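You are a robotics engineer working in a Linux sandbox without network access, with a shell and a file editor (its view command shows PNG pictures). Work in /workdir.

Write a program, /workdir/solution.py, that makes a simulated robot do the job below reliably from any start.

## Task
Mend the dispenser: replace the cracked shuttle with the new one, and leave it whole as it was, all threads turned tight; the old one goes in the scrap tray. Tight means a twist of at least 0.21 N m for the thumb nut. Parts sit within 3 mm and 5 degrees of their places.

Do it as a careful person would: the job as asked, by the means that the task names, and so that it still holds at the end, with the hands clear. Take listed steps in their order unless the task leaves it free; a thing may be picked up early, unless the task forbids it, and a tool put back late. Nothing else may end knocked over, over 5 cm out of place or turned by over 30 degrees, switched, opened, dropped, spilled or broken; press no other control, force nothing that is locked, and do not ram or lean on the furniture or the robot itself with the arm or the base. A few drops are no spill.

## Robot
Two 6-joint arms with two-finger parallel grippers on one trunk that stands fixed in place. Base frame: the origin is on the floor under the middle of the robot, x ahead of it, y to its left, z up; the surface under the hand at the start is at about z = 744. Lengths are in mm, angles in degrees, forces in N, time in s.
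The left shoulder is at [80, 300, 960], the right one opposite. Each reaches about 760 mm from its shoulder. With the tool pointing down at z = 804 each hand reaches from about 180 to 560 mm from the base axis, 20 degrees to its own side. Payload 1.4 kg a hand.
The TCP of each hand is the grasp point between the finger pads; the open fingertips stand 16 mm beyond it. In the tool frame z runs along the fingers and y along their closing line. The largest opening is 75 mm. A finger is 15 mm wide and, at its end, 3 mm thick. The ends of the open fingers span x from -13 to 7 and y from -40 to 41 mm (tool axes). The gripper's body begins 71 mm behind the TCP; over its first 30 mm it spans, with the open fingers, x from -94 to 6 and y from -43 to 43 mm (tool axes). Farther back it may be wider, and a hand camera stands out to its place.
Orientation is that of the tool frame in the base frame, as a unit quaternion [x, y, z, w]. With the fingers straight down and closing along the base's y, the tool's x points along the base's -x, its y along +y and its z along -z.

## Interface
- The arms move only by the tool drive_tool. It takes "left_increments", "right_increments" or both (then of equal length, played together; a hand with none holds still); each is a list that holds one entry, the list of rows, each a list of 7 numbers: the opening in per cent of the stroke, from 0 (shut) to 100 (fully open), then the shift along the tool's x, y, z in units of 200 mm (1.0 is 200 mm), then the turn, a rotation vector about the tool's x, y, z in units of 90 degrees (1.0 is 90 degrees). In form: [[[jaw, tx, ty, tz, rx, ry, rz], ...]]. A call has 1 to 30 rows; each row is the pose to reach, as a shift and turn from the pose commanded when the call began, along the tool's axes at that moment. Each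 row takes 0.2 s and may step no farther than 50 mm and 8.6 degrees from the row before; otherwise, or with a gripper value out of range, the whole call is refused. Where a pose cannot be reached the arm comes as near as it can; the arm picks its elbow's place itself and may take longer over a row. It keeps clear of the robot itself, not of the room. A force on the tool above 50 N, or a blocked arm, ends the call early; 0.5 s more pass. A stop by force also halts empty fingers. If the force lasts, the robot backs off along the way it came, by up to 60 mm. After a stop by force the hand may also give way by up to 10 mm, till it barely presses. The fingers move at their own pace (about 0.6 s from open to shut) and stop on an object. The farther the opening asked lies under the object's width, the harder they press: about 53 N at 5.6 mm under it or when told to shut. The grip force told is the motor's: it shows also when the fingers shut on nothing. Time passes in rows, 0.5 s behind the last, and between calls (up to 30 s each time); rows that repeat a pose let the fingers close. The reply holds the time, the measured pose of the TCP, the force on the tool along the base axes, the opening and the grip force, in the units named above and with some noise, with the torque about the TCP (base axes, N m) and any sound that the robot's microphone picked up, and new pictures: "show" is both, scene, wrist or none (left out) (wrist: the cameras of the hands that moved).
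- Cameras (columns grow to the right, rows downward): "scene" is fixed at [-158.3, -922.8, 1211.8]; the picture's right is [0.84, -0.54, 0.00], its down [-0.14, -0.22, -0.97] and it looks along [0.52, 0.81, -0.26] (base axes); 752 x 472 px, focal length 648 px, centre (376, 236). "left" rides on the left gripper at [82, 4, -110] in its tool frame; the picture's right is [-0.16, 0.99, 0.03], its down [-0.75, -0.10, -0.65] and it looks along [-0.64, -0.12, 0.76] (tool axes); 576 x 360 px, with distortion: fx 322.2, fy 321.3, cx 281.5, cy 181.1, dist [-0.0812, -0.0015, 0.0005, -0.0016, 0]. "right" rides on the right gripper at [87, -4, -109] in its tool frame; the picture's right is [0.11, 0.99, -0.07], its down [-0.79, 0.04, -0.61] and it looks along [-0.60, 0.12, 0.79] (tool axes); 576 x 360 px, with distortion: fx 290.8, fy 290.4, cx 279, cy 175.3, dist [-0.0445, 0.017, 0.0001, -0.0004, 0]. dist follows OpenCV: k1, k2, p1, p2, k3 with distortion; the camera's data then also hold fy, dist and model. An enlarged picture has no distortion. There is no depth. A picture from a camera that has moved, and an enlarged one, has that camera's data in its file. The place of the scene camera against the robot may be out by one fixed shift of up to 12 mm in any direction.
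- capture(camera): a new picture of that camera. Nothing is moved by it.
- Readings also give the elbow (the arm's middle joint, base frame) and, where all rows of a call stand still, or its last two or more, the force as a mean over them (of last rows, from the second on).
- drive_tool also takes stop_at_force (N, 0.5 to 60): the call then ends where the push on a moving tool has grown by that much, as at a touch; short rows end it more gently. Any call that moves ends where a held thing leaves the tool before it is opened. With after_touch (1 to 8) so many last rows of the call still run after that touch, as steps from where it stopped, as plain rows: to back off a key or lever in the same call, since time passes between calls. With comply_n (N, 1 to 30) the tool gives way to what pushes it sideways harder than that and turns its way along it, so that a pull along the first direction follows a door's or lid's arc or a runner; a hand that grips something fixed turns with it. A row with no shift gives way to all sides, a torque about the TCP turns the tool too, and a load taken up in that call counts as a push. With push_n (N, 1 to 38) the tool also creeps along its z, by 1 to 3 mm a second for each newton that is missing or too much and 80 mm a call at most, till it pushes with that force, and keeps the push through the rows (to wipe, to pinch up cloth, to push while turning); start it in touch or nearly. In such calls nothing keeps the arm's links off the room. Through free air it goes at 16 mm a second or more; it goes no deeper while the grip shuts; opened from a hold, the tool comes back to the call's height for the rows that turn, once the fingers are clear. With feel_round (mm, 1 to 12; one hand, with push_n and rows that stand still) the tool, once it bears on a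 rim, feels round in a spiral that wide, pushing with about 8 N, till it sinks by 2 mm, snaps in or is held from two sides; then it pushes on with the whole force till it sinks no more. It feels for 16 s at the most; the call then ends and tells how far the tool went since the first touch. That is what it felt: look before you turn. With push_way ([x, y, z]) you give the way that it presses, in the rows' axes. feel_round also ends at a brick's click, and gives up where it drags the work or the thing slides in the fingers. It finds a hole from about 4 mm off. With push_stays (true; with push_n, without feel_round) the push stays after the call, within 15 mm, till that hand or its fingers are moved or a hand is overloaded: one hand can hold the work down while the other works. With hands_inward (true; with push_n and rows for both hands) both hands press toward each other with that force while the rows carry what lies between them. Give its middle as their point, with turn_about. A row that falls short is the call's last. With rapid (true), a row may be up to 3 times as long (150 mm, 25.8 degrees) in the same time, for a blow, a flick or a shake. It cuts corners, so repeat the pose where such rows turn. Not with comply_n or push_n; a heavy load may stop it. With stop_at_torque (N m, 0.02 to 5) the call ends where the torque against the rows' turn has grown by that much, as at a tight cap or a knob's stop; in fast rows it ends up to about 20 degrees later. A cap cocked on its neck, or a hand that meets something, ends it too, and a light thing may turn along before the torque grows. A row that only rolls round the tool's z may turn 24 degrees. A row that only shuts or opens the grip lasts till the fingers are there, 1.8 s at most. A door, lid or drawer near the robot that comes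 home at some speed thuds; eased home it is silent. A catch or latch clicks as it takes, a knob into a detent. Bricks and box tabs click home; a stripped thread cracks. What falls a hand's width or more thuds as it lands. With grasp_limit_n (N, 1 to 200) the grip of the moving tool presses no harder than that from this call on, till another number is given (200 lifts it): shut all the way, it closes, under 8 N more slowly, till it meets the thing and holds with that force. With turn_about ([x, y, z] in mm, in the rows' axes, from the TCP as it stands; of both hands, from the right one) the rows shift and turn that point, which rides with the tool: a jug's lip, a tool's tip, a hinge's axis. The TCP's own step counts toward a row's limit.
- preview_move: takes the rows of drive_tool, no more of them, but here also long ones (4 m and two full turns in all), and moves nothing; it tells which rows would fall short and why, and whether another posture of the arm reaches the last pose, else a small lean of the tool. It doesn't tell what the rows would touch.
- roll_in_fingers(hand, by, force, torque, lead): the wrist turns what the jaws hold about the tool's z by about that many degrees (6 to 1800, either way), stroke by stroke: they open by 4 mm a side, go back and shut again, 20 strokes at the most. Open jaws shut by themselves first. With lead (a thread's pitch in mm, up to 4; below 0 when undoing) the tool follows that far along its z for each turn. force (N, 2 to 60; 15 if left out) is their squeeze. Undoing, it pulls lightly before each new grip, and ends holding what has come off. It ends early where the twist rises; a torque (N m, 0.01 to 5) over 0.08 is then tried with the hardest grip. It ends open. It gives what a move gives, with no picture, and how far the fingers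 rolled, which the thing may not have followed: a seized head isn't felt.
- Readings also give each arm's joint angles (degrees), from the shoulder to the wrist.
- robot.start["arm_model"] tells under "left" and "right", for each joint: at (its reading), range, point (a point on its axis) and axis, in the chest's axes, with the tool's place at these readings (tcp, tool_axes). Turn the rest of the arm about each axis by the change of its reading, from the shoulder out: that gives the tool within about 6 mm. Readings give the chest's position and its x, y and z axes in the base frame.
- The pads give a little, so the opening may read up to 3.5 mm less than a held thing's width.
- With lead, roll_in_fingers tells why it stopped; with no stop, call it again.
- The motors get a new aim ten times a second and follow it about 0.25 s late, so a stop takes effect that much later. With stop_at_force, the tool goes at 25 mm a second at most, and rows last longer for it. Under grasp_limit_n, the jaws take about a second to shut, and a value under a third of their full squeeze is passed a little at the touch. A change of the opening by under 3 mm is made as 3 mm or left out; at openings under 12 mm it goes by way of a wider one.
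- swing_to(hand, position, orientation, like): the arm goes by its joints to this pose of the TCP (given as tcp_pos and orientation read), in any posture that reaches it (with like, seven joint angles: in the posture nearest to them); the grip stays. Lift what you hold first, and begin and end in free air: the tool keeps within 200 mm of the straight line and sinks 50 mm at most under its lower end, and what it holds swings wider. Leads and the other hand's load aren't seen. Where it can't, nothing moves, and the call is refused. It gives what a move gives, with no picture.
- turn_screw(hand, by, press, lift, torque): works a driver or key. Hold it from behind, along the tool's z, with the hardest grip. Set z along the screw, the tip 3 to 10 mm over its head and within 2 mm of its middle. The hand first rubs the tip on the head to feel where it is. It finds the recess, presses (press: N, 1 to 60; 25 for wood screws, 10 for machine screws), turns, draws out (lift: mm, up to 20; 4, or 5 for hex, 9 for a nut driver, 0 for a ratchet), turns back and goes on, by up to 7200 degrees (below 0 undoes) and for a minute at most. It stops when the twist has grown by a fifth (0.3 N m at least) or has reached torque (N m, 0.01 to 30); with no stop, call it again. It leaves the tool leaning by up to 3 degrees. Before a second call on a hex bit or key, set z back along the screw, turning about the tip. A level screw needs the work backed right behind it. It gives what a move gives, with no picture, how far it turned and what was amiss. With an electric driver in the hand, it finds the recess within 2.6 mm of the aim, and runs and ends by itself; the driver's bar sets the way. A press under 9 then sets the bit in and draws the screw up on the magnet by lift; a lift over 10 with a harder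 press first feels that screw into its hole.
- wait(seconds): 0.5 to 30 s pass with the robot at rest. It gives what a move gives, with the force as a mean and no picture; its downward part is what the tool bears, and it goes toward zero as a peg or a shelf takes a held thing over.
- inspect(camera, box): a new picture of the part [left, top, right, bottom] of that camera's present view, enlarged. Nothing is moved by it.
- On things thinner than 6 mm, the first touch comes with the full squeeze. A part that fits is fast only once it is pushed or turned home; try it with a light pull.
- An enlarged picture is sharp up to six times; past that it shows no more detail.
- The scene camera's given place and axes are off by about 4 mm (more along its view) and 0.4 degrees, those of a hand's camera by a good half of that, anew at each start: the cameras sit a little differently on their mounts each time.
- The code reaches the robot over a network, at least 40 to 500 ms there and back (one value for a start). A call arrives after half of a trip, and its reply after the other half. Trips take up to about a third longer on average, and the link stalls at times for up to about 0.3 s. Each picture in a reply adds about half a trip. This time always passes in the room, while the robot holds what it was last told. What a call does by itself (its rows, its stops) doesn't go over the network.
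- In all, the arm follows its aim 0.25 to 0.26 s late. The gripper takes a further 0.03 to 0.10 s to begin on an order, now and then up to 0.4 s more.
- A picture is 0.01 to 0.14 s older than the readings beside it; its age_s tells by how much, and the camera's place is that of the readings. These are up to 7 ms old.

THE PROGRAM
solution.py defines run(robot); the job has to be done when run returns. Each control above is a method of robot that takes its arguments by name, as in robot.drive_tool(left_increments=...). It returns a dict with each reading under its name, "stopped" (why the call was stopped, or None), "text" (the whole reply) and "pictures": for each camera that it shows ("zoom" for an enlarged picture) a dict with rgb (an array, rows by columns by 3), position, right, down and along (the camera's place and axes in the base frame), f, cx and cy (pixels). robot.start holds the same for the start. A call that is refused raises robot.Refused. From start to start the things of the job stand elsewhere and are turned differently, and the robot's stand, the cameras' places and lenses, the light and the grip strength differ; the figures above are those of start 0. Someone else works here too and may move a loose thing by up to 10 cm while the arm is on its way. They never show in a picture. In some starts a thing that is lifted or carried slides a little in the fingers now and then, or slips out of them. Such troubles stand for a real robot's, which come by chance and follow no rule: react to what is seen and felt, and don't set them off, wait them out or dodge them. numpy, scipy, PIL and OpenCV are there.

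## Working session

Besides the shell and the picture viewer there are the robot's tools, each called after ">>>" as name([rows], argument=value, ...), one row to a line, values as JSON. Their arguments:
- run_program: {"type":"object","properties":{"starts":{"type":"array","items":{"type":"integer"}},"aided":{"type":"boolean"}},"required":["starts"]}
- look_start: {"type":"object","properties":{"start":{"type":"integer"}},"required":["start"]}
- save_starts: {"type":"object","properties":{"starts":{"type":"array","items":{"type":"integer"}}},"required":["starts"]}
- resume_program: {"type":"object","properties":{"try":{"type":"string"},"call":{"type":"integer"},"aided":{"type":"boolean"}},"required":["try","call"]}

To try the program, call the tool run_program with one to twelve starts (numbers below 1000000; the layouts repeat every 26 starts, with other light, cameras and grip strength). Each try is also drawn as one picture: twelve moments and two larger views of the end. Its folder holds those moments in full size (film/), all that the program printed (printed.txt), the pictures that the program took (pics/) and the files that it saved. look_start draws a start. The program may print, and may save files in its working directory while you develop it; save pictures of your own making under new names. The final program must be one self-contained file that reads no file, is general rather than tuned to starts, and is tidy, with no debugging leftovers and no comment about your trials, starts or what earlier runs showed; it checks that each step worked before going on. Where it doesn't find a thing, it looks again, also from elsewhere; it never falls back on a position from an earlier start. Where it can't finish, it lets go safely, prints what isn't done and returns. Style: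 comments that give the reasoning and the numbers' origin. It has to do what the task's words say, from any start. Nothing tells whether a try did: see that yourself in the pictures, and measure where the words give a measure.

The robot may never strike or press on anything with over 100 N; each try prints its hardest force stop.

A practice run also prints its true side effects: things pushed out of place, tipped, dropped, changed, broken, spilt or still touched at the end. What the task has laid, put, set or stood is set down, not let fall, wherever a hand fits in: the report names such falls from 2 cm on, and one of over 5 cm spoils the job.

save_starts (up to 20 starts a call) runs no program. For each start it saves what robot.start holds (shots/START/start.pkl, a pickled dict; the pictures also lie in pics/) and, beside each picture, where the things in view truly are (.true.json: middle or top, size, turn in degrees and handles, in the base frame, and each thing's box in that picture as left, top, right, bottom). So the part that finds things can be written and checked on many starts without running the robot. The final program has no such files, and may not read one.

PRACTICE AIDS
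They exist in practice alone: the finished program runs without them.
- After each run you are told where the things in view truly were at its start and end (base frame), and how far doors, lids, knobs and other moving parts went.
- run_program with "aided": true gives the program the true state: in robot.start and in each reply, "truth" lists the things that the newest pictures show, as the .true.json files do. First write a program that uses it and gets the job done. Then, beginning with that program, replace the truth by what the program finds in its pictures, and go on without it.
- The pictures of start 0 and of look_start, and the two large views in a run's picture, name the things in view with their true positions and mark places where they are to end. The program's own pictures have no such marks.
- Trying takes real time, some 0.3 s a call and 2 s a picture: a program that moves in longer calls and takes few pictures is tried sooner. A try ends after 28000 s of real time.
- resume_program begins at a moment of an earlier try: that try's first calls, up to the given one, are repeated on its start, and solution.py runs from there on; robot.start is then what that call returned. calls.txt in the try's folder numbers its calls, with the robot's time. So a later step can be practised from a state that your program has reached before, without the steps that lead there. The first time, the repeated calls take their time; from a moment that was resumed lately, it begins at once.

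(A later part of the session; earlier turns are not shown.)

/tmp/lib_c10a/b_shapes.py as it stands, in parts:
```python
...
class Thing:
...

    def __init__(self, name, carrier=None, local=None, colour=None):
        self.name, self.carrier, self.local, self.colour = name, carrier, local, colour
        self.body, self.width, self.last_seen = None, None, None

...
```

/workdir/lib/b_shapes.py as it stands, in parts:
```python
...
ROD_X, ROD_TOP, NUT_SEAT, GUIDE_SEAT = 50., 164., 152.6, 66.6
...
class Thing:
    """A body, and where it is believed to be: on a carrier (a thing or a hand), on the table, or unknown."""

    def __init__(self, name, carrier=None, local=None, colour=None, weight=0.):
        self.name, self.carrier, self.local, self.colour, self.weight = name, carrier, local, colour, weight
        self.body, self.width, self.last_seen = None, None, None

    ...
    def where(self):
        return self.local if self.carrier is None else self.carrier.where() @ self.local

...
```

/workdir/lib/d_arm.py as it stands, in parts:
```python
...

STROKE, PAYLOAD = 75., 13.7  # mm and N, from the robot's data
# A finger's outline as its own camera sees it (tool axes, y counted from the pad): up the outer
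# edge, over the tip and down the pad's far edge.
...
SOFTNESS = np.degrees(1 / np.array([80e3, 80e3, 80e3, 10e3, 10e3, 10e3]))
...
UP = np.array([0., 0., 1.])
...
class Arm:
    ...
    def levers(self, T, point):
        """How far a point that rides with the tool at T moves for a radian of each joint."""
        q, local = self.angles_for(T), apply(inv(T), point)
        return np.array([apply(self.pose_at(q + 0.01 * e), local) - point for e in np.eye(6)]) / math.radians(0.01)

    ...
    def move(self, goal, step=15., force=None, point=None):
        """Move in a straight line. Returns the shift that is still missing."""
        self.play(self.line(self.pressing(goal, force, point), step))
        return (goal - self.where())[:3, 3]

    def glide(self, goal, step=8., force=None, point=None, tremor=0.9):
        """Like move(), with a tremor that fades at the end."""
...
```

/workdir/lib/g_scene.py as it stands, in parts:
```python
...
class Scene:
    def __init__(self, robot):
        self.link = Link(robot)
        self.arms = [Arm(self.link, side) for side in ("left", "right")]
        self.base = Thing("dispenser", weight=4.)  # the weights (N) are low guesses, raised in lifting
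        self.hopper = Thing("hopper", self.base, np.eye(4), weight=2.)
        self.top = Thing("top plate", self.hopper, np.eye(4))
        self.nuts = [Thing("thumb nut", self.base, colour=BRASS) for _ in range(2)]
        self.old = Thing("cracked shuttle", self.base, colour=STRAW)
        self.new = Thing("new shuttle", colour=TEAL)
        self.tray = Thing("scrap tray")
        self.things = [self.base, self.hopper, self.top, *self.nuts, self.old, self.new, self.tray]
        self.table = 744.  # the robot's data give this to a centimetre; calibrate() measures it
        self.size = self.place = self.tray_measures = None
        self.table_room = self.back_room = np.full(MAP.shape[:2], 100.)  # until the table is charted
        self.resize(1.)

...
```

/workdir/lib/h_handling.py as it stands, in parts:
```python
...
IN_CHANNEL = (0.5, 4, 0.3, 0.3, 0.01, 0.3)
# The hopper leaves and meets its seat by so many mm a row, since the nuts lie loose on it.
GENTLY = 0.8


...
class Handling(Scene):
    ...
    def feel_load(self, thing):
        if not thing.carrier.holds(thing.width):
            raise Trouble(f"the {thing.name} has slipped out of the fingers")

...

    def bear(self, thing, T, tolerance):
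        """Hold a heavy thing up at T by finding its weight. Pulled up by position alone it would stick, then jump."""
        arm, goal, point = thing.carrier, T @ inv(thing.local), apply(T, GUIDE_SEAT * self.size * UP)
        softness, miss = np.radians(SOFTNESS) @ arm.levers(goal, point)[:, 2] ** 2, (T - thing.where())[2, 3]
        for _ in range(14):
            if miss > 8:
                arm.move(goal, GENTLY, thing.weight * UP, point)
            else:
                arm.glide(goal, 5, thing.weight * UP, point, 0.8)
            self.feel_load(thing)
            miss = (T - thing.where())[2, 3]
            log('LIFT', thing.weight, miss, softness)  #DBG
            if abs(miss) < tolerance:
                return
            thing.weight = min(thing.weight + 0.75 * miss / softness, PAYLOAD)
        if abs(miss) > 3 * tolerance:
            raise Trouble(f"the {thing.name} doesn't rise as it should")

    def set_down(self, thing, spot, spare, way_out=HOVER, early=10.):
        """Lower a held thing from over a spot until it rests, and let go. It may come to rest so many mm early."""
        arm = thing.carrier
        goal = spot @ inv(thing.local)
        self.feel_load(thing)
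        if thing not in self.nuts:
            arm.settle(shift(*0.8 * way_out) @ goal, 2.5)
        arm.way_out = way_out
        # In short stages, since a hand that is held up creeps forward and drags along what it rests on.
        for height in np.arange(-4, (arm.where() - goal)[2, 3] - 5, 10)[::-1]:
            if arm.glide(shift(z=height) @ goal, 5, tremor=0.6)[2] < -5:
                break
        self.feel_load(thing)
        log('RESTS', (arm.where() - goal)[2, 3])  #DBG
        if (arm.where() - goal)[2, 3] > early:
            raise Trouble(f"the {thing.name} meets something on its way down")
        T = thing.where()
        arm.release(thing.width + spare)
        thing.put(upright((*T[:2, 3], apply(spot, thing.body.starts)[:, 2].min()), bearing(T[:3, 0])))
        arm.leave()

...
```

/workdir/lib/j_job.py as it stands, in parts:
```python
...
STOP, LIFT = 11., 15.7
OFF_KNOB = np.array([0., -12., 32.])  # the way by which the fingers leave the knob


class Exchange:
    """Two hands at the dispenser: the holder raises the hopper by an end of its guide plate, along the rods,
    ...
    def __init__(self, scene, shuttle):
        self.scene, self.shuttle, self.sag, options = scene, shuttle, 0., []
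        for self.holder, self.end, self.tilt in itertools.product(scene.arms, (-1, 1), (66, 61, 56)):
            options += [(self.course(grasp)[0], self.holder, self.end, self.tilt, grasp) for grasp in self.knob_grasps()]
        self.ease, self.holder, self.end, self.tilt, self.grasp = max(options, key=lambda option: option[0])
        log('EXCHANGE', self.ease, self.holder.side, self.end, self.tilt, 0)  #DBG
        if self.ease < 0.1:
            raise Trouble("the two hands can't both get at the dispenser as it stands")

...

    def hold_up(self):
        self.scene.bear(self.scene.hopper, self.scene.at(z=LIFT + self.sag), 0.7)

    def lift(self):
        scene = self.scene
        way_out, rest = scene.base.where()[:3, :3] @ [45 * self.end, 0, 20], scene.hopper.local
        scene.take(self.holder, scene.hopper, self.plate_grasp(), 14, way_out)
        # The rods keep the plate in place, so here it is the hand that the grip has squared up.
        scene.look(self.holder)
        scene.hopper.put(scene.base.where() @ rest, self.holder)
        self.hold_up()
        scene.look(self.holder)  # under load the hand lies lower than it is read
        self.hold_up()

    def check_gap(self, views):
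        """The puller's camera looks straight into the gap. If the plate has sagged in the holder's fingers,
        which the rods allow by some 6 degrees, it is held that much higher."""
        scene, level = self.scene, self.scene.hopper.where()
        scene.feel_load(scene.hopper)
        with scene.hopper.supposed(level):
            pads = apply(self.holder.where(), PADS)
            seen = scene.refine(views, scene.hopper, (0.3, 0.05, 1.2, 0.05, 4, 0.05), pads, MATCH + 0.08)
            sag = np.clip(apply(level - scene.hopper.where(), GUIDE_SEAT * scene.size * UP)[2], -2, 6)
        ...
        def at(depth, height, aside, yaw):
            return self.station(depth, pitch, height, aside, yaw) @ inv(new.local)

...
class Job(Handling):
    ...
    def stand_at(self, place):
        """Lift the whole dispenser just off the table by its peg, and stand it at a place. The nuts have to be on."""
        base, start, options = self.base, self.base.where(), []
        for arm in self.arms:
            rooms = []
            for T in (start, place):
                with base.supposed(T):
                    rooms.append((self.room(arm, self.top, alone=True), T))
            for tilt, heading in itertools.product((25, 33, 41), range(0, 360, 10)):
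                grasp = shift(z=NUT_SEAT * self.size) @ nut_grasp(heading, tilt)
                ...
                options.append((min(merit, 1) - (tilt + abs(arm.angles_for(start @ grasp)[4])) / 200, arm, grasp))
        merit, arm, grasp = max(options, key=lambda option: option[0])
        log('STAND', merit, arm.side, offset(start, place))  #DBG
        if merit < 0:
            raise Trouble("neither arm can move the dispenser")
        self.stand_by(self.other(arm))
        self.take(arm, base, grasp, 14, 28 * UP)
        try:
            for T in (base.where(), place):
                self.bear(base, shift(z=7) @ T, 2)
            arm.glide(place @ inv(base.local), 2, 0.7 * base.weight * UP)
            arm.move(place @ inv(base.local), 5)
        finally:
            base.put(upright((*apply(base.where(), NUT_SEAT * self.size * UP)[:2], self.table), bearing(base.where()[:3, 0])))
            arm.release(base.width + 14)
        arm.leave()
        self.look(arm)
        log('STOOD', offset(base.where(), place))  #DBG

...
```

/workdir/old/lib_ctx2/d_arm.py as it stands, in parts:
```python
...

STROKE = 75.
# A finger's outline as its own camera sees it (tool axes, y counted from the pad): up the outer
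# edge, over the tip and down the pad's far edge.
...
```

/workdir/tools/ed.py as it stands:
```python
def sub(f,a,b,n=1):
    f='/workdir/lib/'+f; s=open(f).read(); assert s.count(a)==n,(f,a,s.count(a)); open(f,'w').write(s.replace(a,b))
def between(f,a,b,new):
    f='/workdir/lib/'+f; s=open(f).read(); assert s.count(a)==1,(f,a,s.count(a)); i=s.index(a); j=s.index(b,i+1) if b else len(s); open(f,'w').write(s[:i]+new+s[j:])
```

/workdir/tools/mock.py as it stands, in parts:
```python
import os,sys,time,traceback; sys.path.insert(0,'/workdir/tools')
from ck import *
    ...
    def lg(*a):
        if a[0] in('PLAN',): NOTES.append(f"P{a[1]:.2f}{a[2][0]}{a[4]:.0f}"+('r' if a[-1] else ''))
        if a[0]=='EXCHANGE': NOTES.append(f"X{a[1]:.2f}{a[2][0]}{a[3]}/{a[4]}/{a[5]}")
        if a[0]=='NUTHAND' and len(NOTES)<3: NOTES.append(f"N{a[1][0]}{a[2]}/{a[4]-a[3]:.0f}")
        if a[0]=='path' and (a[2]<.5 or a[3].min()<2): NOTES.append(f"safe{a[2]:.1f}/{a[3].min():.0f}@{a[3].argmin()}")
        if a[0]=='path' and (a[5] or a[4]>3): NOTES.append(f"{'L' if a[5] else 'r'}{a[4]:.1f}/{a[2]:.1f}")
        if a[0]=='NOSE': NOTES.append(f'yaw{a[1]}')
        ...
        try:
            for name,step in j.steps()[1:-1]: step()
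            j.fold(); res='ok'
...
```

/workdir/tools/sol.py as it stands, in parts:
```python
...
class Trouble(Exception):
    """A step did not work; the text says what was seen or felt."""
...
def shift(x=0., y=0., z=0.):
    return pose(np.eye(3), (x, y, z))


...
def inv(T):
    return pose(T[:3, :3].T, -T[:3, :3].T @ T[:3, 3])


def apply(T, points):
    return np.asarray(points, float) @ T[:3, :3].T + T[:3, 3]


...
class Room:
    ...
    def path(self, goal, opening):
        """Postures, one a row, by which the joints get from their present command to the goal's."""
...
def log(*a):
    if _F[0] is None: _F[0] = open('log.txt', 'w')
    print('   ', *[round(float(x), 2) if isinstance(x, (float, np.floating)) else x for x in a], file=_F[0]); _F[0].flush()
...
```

>>> run_program(starts=[165,168,171,153,159,163], aided=true)

```text
start 165: the program ran to its end; ended at 234 s after 123 calls; force stops 0; side effects: none; picture: runs/033_start165/film.png
truly, at the start (base frame, mm): dispenser base middle [461.0, 255.0, 830.0], turned -4.0 degrees; shuttle middle [582.0, 75.0, 764.0], turned -7.0 degrees; guide plate middle [462.0, 260.0, 819.0], turned -4.0 degrees; pink hopper cone middle [462.0, 260.0, 828.0], turned -4.0 degrees; hopper tube middle [462.0, 260.0, 857.0], turned -4.0 degrees; top plate middle [462.0, 260.0, 901.0], turned -4.0 degrees; thumb nut middle [413.0, 264.0, 906.0], turned -4.0 degrees; thumb nut middle [510.0, 256.0, 906.0], turned -4.0 degrees; cracked shuttle middle [462.0, 263.0, 813.0], turned -4.0 degrees; scrap tray top [425.0, 19.0, 753.0], turned -104.0 degrees; folded pink t-shirt middle [469.0, -579.0, 779.0], turned -88.0 degrees; folded pink t-shirt middle [473.0, -587.0, 759.0], turned -90.0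 degrees; scrap tray middle [425.0, 19.0, 763.0], turned -104.0 degrees
truly, at the end (base frame, mm): dispenser base middle [457.0, 251.0, 830.0], turned -8.0 degrees; shuttle middle [582.0, 75.0, 764.0], turned -7.0 degrees; guide plate middle [457.0, 256.0, 819.0], turned -8.0 degrees; pink hopper cone middle [457.0, 256.0, 828.0], turned -8.0 degrees; hopper tube middle [457.0, 256.0, 857.0], turned -8.0 degrees; top plate middle [457.0, 256.0, 901.0], turned -8.0 degrees; thumb nut middle [409.0, 263.0, 906.0], turned -8.0 degrees; thumb nut middle [506.0, 249.0, 906.0], turned -8.0 degrees; cracked shuttle middle [457.0, 259.0, 813.0], turned -8.0 degrees; scrap tray top [425.0, 19.0, 753.0], turned -104.0 degrees; folded pink t-shirt middle [469.0, -579.0, 779.0], turned -88.0 degrees; folded pink t-shirt middle [473.0, -587.0, 759.0], turned -90.0 degrees
Done; size 0.975 real 830

start 168: the program ran to its end; ended at 245 s after 122 calls; force stops 0; side effects: none; picture: runs/033_start168/film.png
truly, at the start (base frame, mm): dispenser base middle [405.0, 291.0, 811.0], turned -101.0 degrees; shuttle middle [353.0, 110.0, 748.0], turned 133.0 degrees; guide plate middle [410.0, 290.0, 800.0], turned -101.0 degrees; pink hopper cone middle [410.0, 290.0, 809.0], turned -101.0 degrees; hopper tube middle [410.0, 290.0, 837.0], turned -101.0 degrees; top plate middle [410.0, 290.0, 880.0], turned -101.0 degrees; thumb nut middle [420.0, 336.0, 885.0], turned -101.0 degrees; thumb nut middle [401.0, 244.0, 885.0], turned -101.0 degrees; cracked shuttle middle [413.0, 289.0, 795.0], turned -101.0 degrees; scrap tray top [399.0, -139.0, 738.0], turned -106.0 degrees; scrap tray middle [399.0, -139.0, 750.0], turned -106.0 degrees;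 folded pink t-shirt middle [331.0, -562.0, 764.0], turned -91.0 degrees; folded pink t-shirt middle [335.0, -569.0, 744.0], turned -94.0 degrees; kit leaflet middle [657.0, -464.0, 872.0], turned 94.0 degrees; dispenser leaflet middle [676.0, 8.0, 872.0], turned -92.0 degrees
truly, at the end (base frame, mm): dispenser base middle [401.0, 294.0, 811.0], turned -102.0 degrees; shuttle middle [353.0, 110.0, 748.0], turned 133.0 degrees; guide plate middle [406.0, 293.0, 800.0], turned -102.0 degrees; pink hopper cone middle [406.0, 293.0, 809.0], turned -102.0 degrees; hopper tube middle [406.0, 293.0, 837.0], turned -102.0 degrees; top plate middle [406.0, 293.0, 880.0], turned -102.0 degrees; thumb nut middle [416.0, 339.0, 885.0], turned -102.0 degrees; thumb nut middle [396.0, 247.0, 885.0], turned -102.0 degrees; cracked shuttle middle [409.0, 292.0, 795.0], turned -102.0 degrees; scrap tray top [399.0, -139.0, 738.0], turned -106.0 degrees; folded pink t-shirt middle [331.0, -562.0, 764.0], turned -91.0 degrees; folded pink t-shirt middle [335.0, -569.0, 744.0], turned -94.0 degrees; scrap tray middle [399.0, -139.0, 750.0], turned -106.0 degrees
Done; size 0.937 real 764

start 171: the program ran to its end; ended at 249 s after 125 calls; force stops 0; side effects: none; picture: runs/033_start171/film.png
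truly, at the start (base frame, mm): dispenser base middle [405.0, 115.0, 826.0], turned -54.0 degrees; shuttle middle [506.0, -22.0, 762.0], turned -46.0 degrees; guide plate middle [409.0, 119.0, 815.0], turned -54.0 degrees; pink hopper cone middle [409.0, 119.0, 824.0], turned -54.0 degrees; hopper tube middle [409.0, 119.0, 852.0], turned -54.0 degrees; top plate middle [409.0, 119.0, 895.0], turned -54.0 degrees; thumb nut middle [381.0, 157.0, 900.0], turned -54.0 degrees; thumb nut middle [437.0, 80.0, 900.0], turned -54.0 degrees; cracked shuttle middle [411.0, 120.0, 810.0], turned -54.0 degrees; scrap tray top [649.0, -70.0, 752.0], turned -53.0 degrees; spinner leaflet middle [425.0, 547.0, 886.0], turned 135.0 degrees; dispenser leaflet middle [732.0, 232.0, 886.0], turned -45.0 degrees; scrap tray middle [649.0, -70.0, 763.0], turned -53.0 degrees
truly, at the end (base frame, mm): dispenser base middle [399.0, 114.0, 826.0], turned -57.0 degrees; shuttle middle [506.0, -22.0, 762.0], turned -46.0 degrees; guide plate middle [403.0, 117.0, 815.0], turned -57.0 degrees; pink hopper cone middle [403.0, 117.0, 824.0], turned -57.0 degrees; hopper tube middle [403.0, 117.0, 852.0], turned -57.0 degrees; top plate middle [403.0, 117.0, 895.0], turned -57.0 degrees; thumb nut middle [377.0, 157.0, 900.0], turned -57.0 degrees; thumb nut middle [429.0, 77.0, 900.0], turned -57.0 degrees; cracked shuttle middle [405.0, 118.0, 810.0], turned -57.0 degrees; scrap tray top [649.0, -70.0, 752.0], turned -53.0 degrees; spinner leaflet middle [425.0, 547.0, 886.0], turned 135.0 degrees
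Done; size 0.949 real 913

start 153: the program ran to its end; ended at 166 s after 87 calls; force stops 0; side effects: none; picture: runs/033_start153/film.png
truly, at the start (base frame, mm): dispenser base middle [470.0, 229.0, 823.0], turned -90.0 degrees; shuttle middle [409.0, -14.0, 760.0], turned 108.0 degrees; guide plate middle [475.0, 229.0, 812.0], turned -90.0 degrees; pink hopper cone middle [475.0, 229.0, 821.0], turned -90.0 degrees; hopper tube middle [475.0, 229.0, 849.0], turned -90.0 degrees; top plate middle [475.0, 229.0, 891.0], turned -90.0 degrees; thumb nut middle [475.0, 276.0, 896.0], turned -90.0 degrees; thumb nut middle [476.0, 182.0, 896.0], turned -90.0 degrees; cracked shuttle middle [478.0, 229.0, 807.0], turned -90.0 degrees; scrap tray top [460.0, -132.0, 750.0], turned -97.0 degrees; scrap tray middle [460.0, -132.0, 760.0], turned -97.0 degrees; folded pink t-shirt middle [424.0, -621.0, 776.0], turned -90.0 degrees; folded pink t-shirt middle [428.0, -628.0, 756.0], turned -93.0 degrees; spinner leaflet middle [772.0, 394.0, 884.0], turned 89.0 degrees; kit leaflet middle [746.0, -544.0, 884.0], turned 75.0 degrees; dispenser leaflet middle [759.0, -46.0, 884.0], turned -91.0 degrees
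truly, at the end (base frame, mm): dispenser base middle [462.0, 229.0, 823.0], turned -90.0 degrees; shuttle middle [409.0, -14.0, 760.0], turned 108.0 degrees; guide plate middle [467.0, 229.0, 812.0], turned -90.0 degrees; pink hopper cone middle [467.0, 229.0, 821.0], turned -90.0 degrees; hopper tube middle [467.0, 229.0, 849.0], turned -90.0 degrees; top plate middle [467.0, 229.0, 891.0], turned -90.0 degrees; thumb nut middle [467.0, 276.0, 896.0], turned -90.0 degrees; thumb nut middle [467.0, 182.0, 896.0], turned -90.0 degrees; cracked shuttle middle [470.0, 229.0, 807.0], turned -90.0 degrees; scrap tray top [460.0, -132.0, 750.0], turned -97.0 degrees; folded pink t-shirt middle [424.0, -621.0, 776.0], turned -90.0 degrees; folded pink t-shirt middle [428.0, -628.0, 756.0], turned -93.0 degrees; scrap tray middle [460.0, -132.0, 760.0], turned -97.0 degrees
Done; size 0.935 real 478

start 159: the program ran to its end; ended at 249 s after 124 calls; force stops 0; side effects: none; picture: runs/033_start159/film.png
truly, at the start (base frame, mm): dispenser base middle [532.0, 180.0, 813.0], turned -73.0 degrees; shuttle middle [535.0, -27.0, 746.0], turned -84.0 degrees; guide plate middle [537.0, 182.0, 801.0], turned -73.0 degrees; pink hopper cone middle [537.0, 182.0, 811.0], turned -73.0 degrees; hopper tube middle [537.0, 182.0, 840.0], turned -73.0 degrees; top plate middle [537.0, 182.0, 885.0], turned -73.0 degrees; thumb nut middle [522.0, 230.0, 891.0], turned -73.0 degrees; thumb nut middle [552.0, 134.0, 891.0], turned -73.0 degrees; cracked shuttle middle [540.0, 183.0, 796.0], turned -73.0 degrees; scrap tray top [537.0, -222.0, 735.0], turned -76.0 degrees; scrap tray middle [537.0, -222.0, 746.0], turned -76.0 degrees; folded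 pink t-shirt middle [544.0, -633.0, 761.0], turned -84.0 degrees; folded pink t-shirt middle [548.0, -640.0, 741.0], turned -87.0 degrees
truly, at the end (base frame, mm): dispenser base middle [528.0, 177.0, 813.0], turned -72.0 degrees; shuttle middle [535.0, -27.0, 746.0], turned -84.0 degrees; guide plate middle [534.0, 179.0, 801.0], turned -72.0 degrees; pink hopper cone middle [534.0, 179.0, 811.0], turned -72.0 degrees; hopper tube middle [534.0, 179.0, 840.0], turned -72.0 degrees; top plate middle [534.0, 179.0, 885.0], turned -72.0 degrees; thumb nut middle [518.0, 227.0, 891.0], turned -72.0 degrees; thumb nut middle [549.0, 131.0, 891.0], turned -72.0 degrees; cracked shuttle middle [536.0, 180.0, 796.0], turned -72.0 degrees; scrap tray top [537.0, -222.0, 735.0], turned -76.0 degrees; scrap tray middle [537.0, -222.0, 746.0], turned -76.0 degrees
Done; size 0.997 real 782

start 163: the program ran to its end; ended at 264 s after 125 calls; force stops 0; side effects: none; picture: runs/033_start163/film.png
truly, at the start (base frame, mm): dispenser base middle [532.0, 144.0, 824.0], turned -91.0 degrees; shuttle middle [482.0, -33.0, 754.0], turned -140.0 degrees; guide plate middle [537.0, 144.0, 812.0], turned -91.0 degrees; pink hopper cone middle [537.0, 144.0, 822.0], turned -91.0 degrees; hopper tube middle [537.0, 144.0, 853.0], turned -91.0 degrees; top plate middle [537.0, 144.0, 901.0], turned -91.0 degrees; thumb nut middle [539.0, 196.0, 907.0], turned -91.0 degrees; thumb nut middle [536.0, 91.0, 907.0], turned -91.0 degrees; cracked shuttle middle [541.0, 144.0, 806.0], turned -91.0 degrees; scrap tray top [514.0, -184.0, 741.0], turned -102.0 degrees; scrap tray middle [514.0, -184.0, 752.0], turned -102.0 degrees; folded pink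 t-shirt middle [482.0, -597.0, 768.0], turned -89.0 degrees; folded pink t-shirt middle [486.0, -605.0, 748.0], turned -92.0 degrees; kit leaflet middle [766.0, -482.0, 876.0], turned 103.0 degrees; spinner leaflet middle [817.0, 422.0, 876.0], turned 89.0 degrees
truly, at the end (base frame, mm): dispenser base middle [525.0, 137.0, 824.0], turned -93.0 degrees; shuttle middle [482.0, -33.0, 754.0], turned -140.0 degrees; guide plate middle [531.0, 136.0, 812.0], turned -93.0 degrees; pink hopper cone middle [531.0, 136.0, 822.0], turned -93.0 degrees; hopper tube middle [531.0, 136.0, 853.0], turned -93.0 degrees; top plate middle [531.0, 136.0, 901.0], turned -93.0 degrees; thumb nut middle [534.0, 189.0, 907.0], turned -93.0 degrees; thumb nut middle [528.0, 84.0, 907.0], turned -93.0 degrees; cracked shuttle middle [534.0, 136.0, 806.0], turned -93.0 degrees; scrap tray top [514.0, -184.0, 741.0], turned -102.0 degrees; folded pink t-shirt middle [482.0, -597.0, 768.0], turned -89.0 degrees; folded pink t-shirt middle [486.0, -605.0, 748.0], turned -92.0 degrees; scrap tray middle [514.0, -184.0, 752.0], turned -102.0 degrees
Done; size 1.053 real 883
```

```bash
cd /workdir && for d in runs/033*; do echo "== ${d##*start}"; grep -h 'STAND\|LIFT\|STOOD\|TRUTH\|heard' $d/log.txt | awk '{ if ($1=="LIFT") {printf "%s/%s ",$2,$3} else {$1=$1; print}}' | cut -c1-260; done; sed -n '/STAND/,/STOOD/p' runs/033_start153/log.txt | grep -v "LIFT" | cut -c1-150 | tail -32
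```

```text
== 153
TRUTH [('dispenser base', [470.0, 229.0, 823.0], -90.0, 0)]
STAND 0.87 left [-44.68 40.48 0. 0. 0. 15.42]
4.0/5.98 5.19/5.9 6.36/5.82 7.51/5.57 8.62/5.13 9.64/5.25 10.68/4.79 11.63/4.4 12.5/4.21 13.34/4.69 13.7/1.67 13.7/3.91 13.7/3.5 13.7/2.7 13.7/1.38 STOOD [7.43 0.13 0. 0. 0. 0.11]
TRUTH [('dispenser base', [418.0, 266.0, 823.0], -74.0, 0)]
STAND 0.87 left [ 52.11 -40.36 0. 0. 0. -15.31]
13.7/2.86 13.7/1.8 13.7/-0.03 STOOD [ 8.64 -0.74 0. 0. 0. -0.09]
== 159
TRUTH [('dispenser base', [532.0, 180.0, 813.0], -73.0, 0)]
STAND 0.86 left [ -0.32 14.82 0. 0. 0. -27.18]
4.0/5.79 4.96/5.34 5.84/5.27 6.72/5.23 7.58/5.46 8.49/5.28 9.36/5.1 10.21/4.77 11.0/4.77 11.79/4.45 12.53/4.38 13.25/4.33 13.7/4.43 13.7/4.03 13.7/4.21 13.7/4.23 13.7/4.14 13.7/4.13 13.7/4.25 13.7/4.25 13.7/3.96 13.7/4.06 13.7/3.76 13.7/4.26 13.7/4.46 13.7/3.9
TRUTH [('dispenser base', [529.0, 202.0, 813.0], -98.0, 0)]
STAND 0.87 left [ 3.35 -18.11 0. 0. 0. 26.4 ]
13.7/3.71 13.7/4.04 13.7/4.34 13.7/3.84 13.7/3.81 13.7/3.84 13.7/3.92 13.7/4.22 13.7/4.32 13.7/3.76 13.7/4.39 13.7/4.18 13.7/4.29 13.7/4.09 13.7/4.09 13.7/4.14 13.7/4.16 13.7/3.98 13.7/4.53 13.7/4.55 13.7/4.28 13.7/4.38 13.7/4.88 13.7/4.58 13.7/3.7 13.7/3.95 1
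== 163
TRUTH [('dispenser base', [532.0, 144.0, 824.0], -91.0, 0)]
STAND 0.87 left [-46.61 -34.08 0. 0. 0. -39.77]
4.0/5.89 4.97/5.19 5.82/5.38 6.71/4.4 7.43/4.4 8.16/4.01 8.82/4.2 9.51/4.19 10.2/4.29 10.9/3.8 11.53/4.0 12.18/3.51 12.76/3.4 13.32/3.11 13.7/3.39 13.7/3.59 13.7/2.99 13.7/3.09 13.7/3.0 13.7/2.9 13.7/2.99 13.7/3.09 13.7/2.8 13.7/2.99 13.7/2.5 13.7/2.59 13.7/2.
TRUTH [('dispenser base', [489.0, 118.0, 824.0], -131.0, 0)]
STAND 0.87 left [44.17 31.25 0. 0. 0. 38.47]
13.7/3.12 13.7/3.92 13.7/3.32 13.7/3.32 13.7/3.52 13.7/3.32 13.7/3.61 13.7/3.12 13.7/3.42 13.7/3.61 13.7/3.51 13.7/3.51 13.7/3.52 13.7/3.12 13.7/2.91 13.7/3.28 13.7/3.4 13.7/3.21 13.7/2.61 13.7/3.5 13.7/3.01 13.7/2.71 13.7/2.53 13.7/3.61 13.7/3.52 13.7/3.24 13
== 165
TRUTH [('dispenser base', [461.0, 255.0, 830.0], -4.0, 0)]
STAND 0.87 left [-45.07 -12.58 0. 0. 0. -37.06]
4.0/5.65 5.21/5.58 6.41/5.27 7.54/5.19 8.66/4.98 9.73/4.99 10.8/4.78 11.82/4.62 12.82/4.49 13.7/4.23 13.7/3.91 13.7/4.29 13.7/4.21 13.7/4.21 13.7/4.38 13.7/4.52 13.7/4.49 13.7/4.57 13.7/4.57 13.7/4.67 13.7/4.28 13.7/4.4 13.7/4.31 13.7/4.39 13.7/4.39 13.7/4.29 
TRUTH [('dispenser base', [411.0, 248.0, 830.0], -43.0, 0)]
STAND 0.87 left [46.93 10.17 0. 0. 0. 38.55]
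13.7/4.68 13.7/4.48 13.7/4.41 13.7/4.73 13.7/4.72 13.7/4.71 13.7/4.61 13.7/4.72 13.7/4.52 13.7/4.72 13.7/4.68 13.7/4.77 13.7/4.62 13.7/4.59 13.7/4.24 13.7/4.42 13.7/4.31 13.7/4.81 13.7/4.55 13.7/4.52 13.7/4.41 13.7/4.43 13.7/4.61 13.7/4.51 13.7/4.33 13.7/4.52 
== 168
TRUTH [('dispenser base', [405.0, 291.0, 811.0], -101.0, 0)]
STAND 0.87 left [20.84 6.62 0. 0. 0. 40.62]
4.0/5.67 5.51/5.67 7.01/5.19 8.39/4.99 9.72/4.69 10.96/4.3 12.11/4.06 13.18/3.76 13.7/3.76 13.7/4.08 13.7/3.76 13.7/3.86 13.7/3.86 13.7/3.86 13.7/3.02 13.7/3.43 13.7/3.4 13.7/3.4 13.7/3.32 13.7/3.35 13.7/3.18 13.7/3.18 13.7/3.53 13.7/3.19 13.7/3.0 13.7/3.35 13
TRUTH [('dispenser base', [423.0, 291.0, 811.0], -62.0, 0)]
STAND 0.87 left [-17.15 -4.35 0. 0. 0. -40.43]
13.7/3.83 13.7/3.82 13.7/3.7 13.7/3.58 13.7/3.58 13.7/3.58 13.7/3.48 13.7/3.29 13.7/3.57 13.7/3.46 13.7/3.57 13.7/3.91 13.7/3.59 13.7/3.57 13.7/4.11 13.7/4.07 13.7/4.18 13.7/4.47 13.7/4.28 13.7/4.16 13.7/4.08 13.7/4.28 13.7/4.36 13.7/4.36 13.7/4.29 13.7/4.38 1
== 171
TRUTH [('dispenser base', [405.0, 115.0, 826.0], -54.0, 0)]
STAND 0.87 left [ 20.12 -35.38 0. 0. 0. 18.07]
4.0/6.47 5.38/6.31 6.74/6.38 8.1/5.68 9.32/5.81 10.56/5.64 11.77/5.44 12.93/5.53 13.7/5.43 13.7/5.46 13.7/5.36 13.7/5.28 13.7/5.18 13.7/5.29 13.7/4.13 13.7/4.14 13.7/3.91 13.7/4.34 13.7/4.42 13.7/4.6 13.7/4.72 13.7/4.69 13.7/5.0 13.7/4.77 13.7/4.87 13.7/5.08 1
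TRUTH [('dispenser base', [421.0, 80.0, 826.0], -36.0, 0)]
STAND 0.87 left [-15.17 33.14 0. 0. 0. -17.95]
13.7/5.19 13.7/5.49 13.7/5.15 13.7/5.59 13.7/5.1 13.7/5.0 13.7/5.13 13.7/5.49 13.7/5.42 13.7/5.45 13.7/5.25 13.7/5.42 13.7/5.12 13.7/5.09 13.7/5.08 13.7/5.3 13.7/5.2 13.7/5.38 13.7/5.28 13.7/5.21 13.7/5.01 13.7/5.1 13.7/5.0 13.7/4.91 13.7/5.21 13.7/4.81 13.7/4
    #68 drive L 2r rapid=True t134.8 p[420.5,268.4,906.8] F[-0.9,-0.1,-0.2] M[0.01,0.04,-0.02] w30.4 g0.1 
    #69 drive L 2r rapid=True t135.8 p[418.9,268.5,931.1] F[-1.6,-0.1,-2.3] M[0.02,-0.06,0.02] w30.4 g0.0 
    #70 cap left
    look left 0.86 res [-0.93  0.68  0.02 -0.17  0.14 -0.55] moved [1.19 0.55]
    STOOD [7.43 0.13 0.   0.   0.   0.11]
    STAND 0.87 left [ 52.11 -40.36   0.     0.     0.   -15.31]
    path 2 1.0 [ 15.96 353.09  15.19 344.86] 0.03 0
    #72 drive L 1r rapid=True t137.2 p[420.0,268.6,932.5] F[5.4,-1.2,1.7] M[0.01,0.1,0.05] w30.4 g0.0 
    #73 cap left
    look left 0.78 res [-0.76  0.24 -0.07 -0.12  0.21 -0.56] moved [1.1  0.56]
    #74 drive L 1r rapid=True t138.3 p[418.3,268.9,926.8] F[3.6,-2.8,1.5] M[0.03,0.06,0.05] w30.4 g0.1 
    #75 drive L 7r rapid=True t140.3 p[418.6,269.5,907.9] F[-0.6,-0.9,-0.8] M[-0.04,0.0,0.05] w30.4 g0.0 
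      glide miss [ 1.35 -0.79  0.51  0.08 -0.17 -0.13]
    #76 cap left
    look left 0.82 res [-0.28  1.04 -0.24 -0.19  0.18 -0.48] moved [0.93 0.48]
    #77 drive L 6r rapid=True t142.4 p[419.0,268.2,905.9] F[-2.9,0.4,0.3] M[-0.01,0.04,-0.03] w30.4 g0.1 
      glide miss [ 0.51 -0.24 -0.36 -0.1   0.13 -0.04]
    #78 drive L 1r rapid=True t143.4 p[419.0,268.4,905.9] F[-0.86,0.53,0.08] M[-0.22,-0.03,-0.01] w15.6 g55.8 
    #79 drive L 19r rapid=True t147.8 p[416.4,267.7,910.2] F[-1.2,0.1,-14.4] M[0.0,0.23,-0.04] w15.6 g56.1 
      glide miss [ 2.57  0.7   2.82  0.08 -0.59  0.03]
    #80 drive L 6r rapid=True t149.7 p[415.9,268.3,911.3] F[0.4,0.0,-15.0] M[-0.01,0.23,0.03] w15.6 g56.2 
      glide miss [ 3.05  0.08  1.74  0.1  -0.73 -0.09]
    #81 drive L 19r rapid=True t154.1 p[469.2,231.4,912.7] F[-0.5,-0.5,-12.9] M[0.04,0.21,0.03] w15.6 g55.8 
      glide miss [ 2.39 -1.6  -0.07  0.02 -0.56 -0.13]
    #82 drive L 19r rapid=True t158.5 p[466.8,230.7,908.2] F[-4.0,1.1,-8.4] M[-0.11,0.03,0.0] w15.6 g55.9 
      glide miss [ 4.81 -0.91 -2.53  0.2  -0.83 -0.07]
    #83 drive L 9r rapid=True t160.9 p[463.5,230.5,906.2] F[-0.5,0.3,3.4] M[0.04,-0.04,0.03] w15.6 g55.8 
    #84 drive L 2r rapid=True t162.2 p[463.4,230.7,906.7] F[-2.3,-0.1,0.4] M[-0.04,0.03,-0.01] w30.4 g0.0 
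    #85 drive L 2r rapid=True t163.2 p[463.8,231.9,931.8] F[-0.7,-0.4,-2.2] M[-0.01,-0.07,0.02] w30.4 g0.1 
    #86 cap left
    look left 0.82 res [-0.72 -0.19 -1.36 -0.1   0.36 -0.39] moved [1.34 0.39]
    STOOD [ 8.64 -0.74  0.    0.    0.   -0.09]
```

```bash
cd /workdir && cat > /tmp/e4.py <<'E'
import sys; sys.path.insert(0,'/workdir/tools')
from ed import *
sub('b_shapes.py','''    def __init__(self, name, carrier=None, local=None, colour=None, weight=0.):
        self.name, self.carrier, self.local, self.colour, self.weight = name, carrier, local, colour, weight
''','''    def __init__(self, name, carrier=None, local=None, colour=None):
        self.name, self.carrier, self.local, self.colour = name, carrier, local, colour
''')
sub('g_scene.py','''        self.base = Thing("dispenser", weight=4.)  # the weights (N) are low guesses, raised in lifting
        self.hopper = Thing("hopper", self.base, np.eye(4), weight=2.)
''','''        self.base = Thing("dispenser")
        self.hopper = Thing("hopper", self.base, np.eye(4))
''')
sub('h_handling.py','''# The hopper leaves and meets its seat by so many mm a row, since the nuts lie loose on it.
GENTLY = 0.8
''','')
sub('j_job.py','''# the way by which the fingers leave the knob
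''','''# the way by which the fingers leave the knob
# The hopper leaves and meets its seat by so many mm a row, since the nuts lie loose on it.
GENTLY = 0.8
''')
between('h_handling.py','    def bear(self','    def set_down(self','')
sub('d_arm.py','STROKE, PAYLOAD = 75., 13.7  # mm and N, from the robot\'s data\n','STROKE = 75.\n')
sub('j_job.py','self.scene, self.shuttle, self.sag, options = scene, shuttle, 0., []','''self.scene, self.shuttle, options = scene, shuttle, []
        self.weight, self.sag = 2., 0.  # of the hopper; the weight (N) is a low guess''')
between('j_job.py','    def hold_up(self','    def lift(self):','''    def hold_up(self):
        """Raise the hopper by finding its weight. Pulled up by position alone it would stick, then jump."""
        scene, arm = self.scene, self.holder
        raised = scene.at(z=LIFT + self.sag)
        goal, point = raised @ inv(scene.hopper.local), apply(raised, GUIDE_SEAT * scene.size * UP)
        softness = np.radians(SOFTNESS) @ arm.levers(goal, point)[:, 2] ** 2
        miss = (raised - scene.hopper.where())[2, 3]
        for _ in range(14):
            if miss > LIFT / 2:
                arm.move(goal, GENTLY, self.weight * UP, point)
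            else:
                arm.glide(goal, 5, self.weight * UP, point, 0.8)
            scene.feel_load(scene.hopper)
            miss = (raised - scene.hopper.where())[2, 3]
            log('LIFT', self.weight, miss, softness)  #DBG
            if abs(miss) < 0.7:
                return
            self.weight = min(self.weight + 0.75 * min(miss, 9) / softness, 9)
        if abs(miss) > 2:
            raise Trouble("the hopper doesn't rise as it should")

''')
sub('j_job.py','''"""Lift the whole dispenser just off the table by its peg, and stand it at a place. The nuts have to be on."""''','''"""Slide the whole dispenser to a place by its peg, bearing most of its weight. The nuts have to be on."""''')
between('j_job.py','''        try:
            for T in (base.where(), place):''','        finally:\n            base.put','''        goal, relief = place @ inv(base.local), 12 * UP  # within the hand's payload
        try:
            arm.move(arm.where(), 5, relief)
            lag = arm.glide(goal, 5, relief)
            log('LAG', lag)  #DBG
            arm.glide(shift(*lag[:2]) @ goal, 5, relief)
            arm.move(shift(z=(goal - arm.where())[2, 3]) @ arm.where(), 5)
''')
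E
python3 /tmp/e4.py && sed -i "s/0 survey/0 survey/" src/dev.py && python3 tools/build.py mod && sed -i 's/j.steps()\[1:-1\]/j.steps()[1:-2]/' tools/mock.py && sed -i "s/if a\[0\]=='EXCHANGE': NOTES/if a[0]=='STAND': NOTES.clear(); NOTES.append(f'S{a[3]}')\n        if a[0]=='EXCHANGE': NOTES/" tools/mock.py && (python3 tools/mock.py 15 9 12 & python3 tools/mock.py 23 14 17 4; wait) | cut -c1-330; python3 tools/build.py dev src/dev.py /tmp/cfg.py
```

```text
15 ok sim 494s calls 176 pics 54 cpu 7 slack 8 S[40.  0.  0.  0.  0.  0.] Nl25/160 Nl25/160 X1.00l-1/66/0 P0.84r48 L1.6/0.9 X1.00l-1/66/0 P0.83r45 L1.0/1.0 yaw10
23 ok sim 534s calls 190 pics 57 cpu 14 slack 7 S[20.  0.  0.  0.  0.  0.] Nl25/160 Nl25/160 X0.99r1/66/0 P1.00l48 L4.6/0.8 X0.99r1/66/0 P0.67r12r L0.6/1.0 P0.85l48 safe1.0/0@3 L1.0/1.0 yaw10
9 ok sim 475s calls 167 pics 51 cpu 9 slack 7 X0.75l-1/56/0 Nl25/160 Nl25/160 X0.75l-1/56/0 P1.00r48 L1.3/0.9 X0.75l-1/56/0 P0.42r48 L0.7/1.0 yaw10
12 ok sim 526s calls 193 pics 57 cpu 21 slack 5 S[  0.   0.   0.   0.   0. -30.] Nl25/160 Nl25/160 X1.00r1/66/0 P0.83l48 L7.0/0.9 X1.00r1/66/0 P0.66l12r L0.6/1.0 P0.83l45 L1.6/0.9 yaw-10
14 ok sim 566s calls 201 pics 57 cpu 26 slack 7 X0.62r1/66/0 Nl25/160 Nl25/160 X0.62r1/66/0 P0.48l42r L0.7/1.0 P0.61l26 L5.1/1.0 X0.62r1/66/0 P0.56r12r L0.3/1.0 P0.72l42 L2.2/1.0 yaw10
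17 ok sim 543s calls 185 pics 54 cpu 21 slack 8 X0.71r1/66/0 Nl25/160 Nl25/160 X0.71r1/66/0 P0.43l48r L1.0/1.0 P0.61r37 L2.0/1.0 X0.71r1/66/0 P0.69l48 L1.9/1.0 yaw-10
4 ok sim 532s calls 183 pics 54 cpu 13 slack 8 X0.62r1/66/0 Nl25/160 Nl25/160 X0.62r1/66/0 P0.60l48 L1.7/0.9 X0.62r1/66/0 P0.51r12r L0.4/1.0 P0.64l48 L1.1/1.0 yaw10
```

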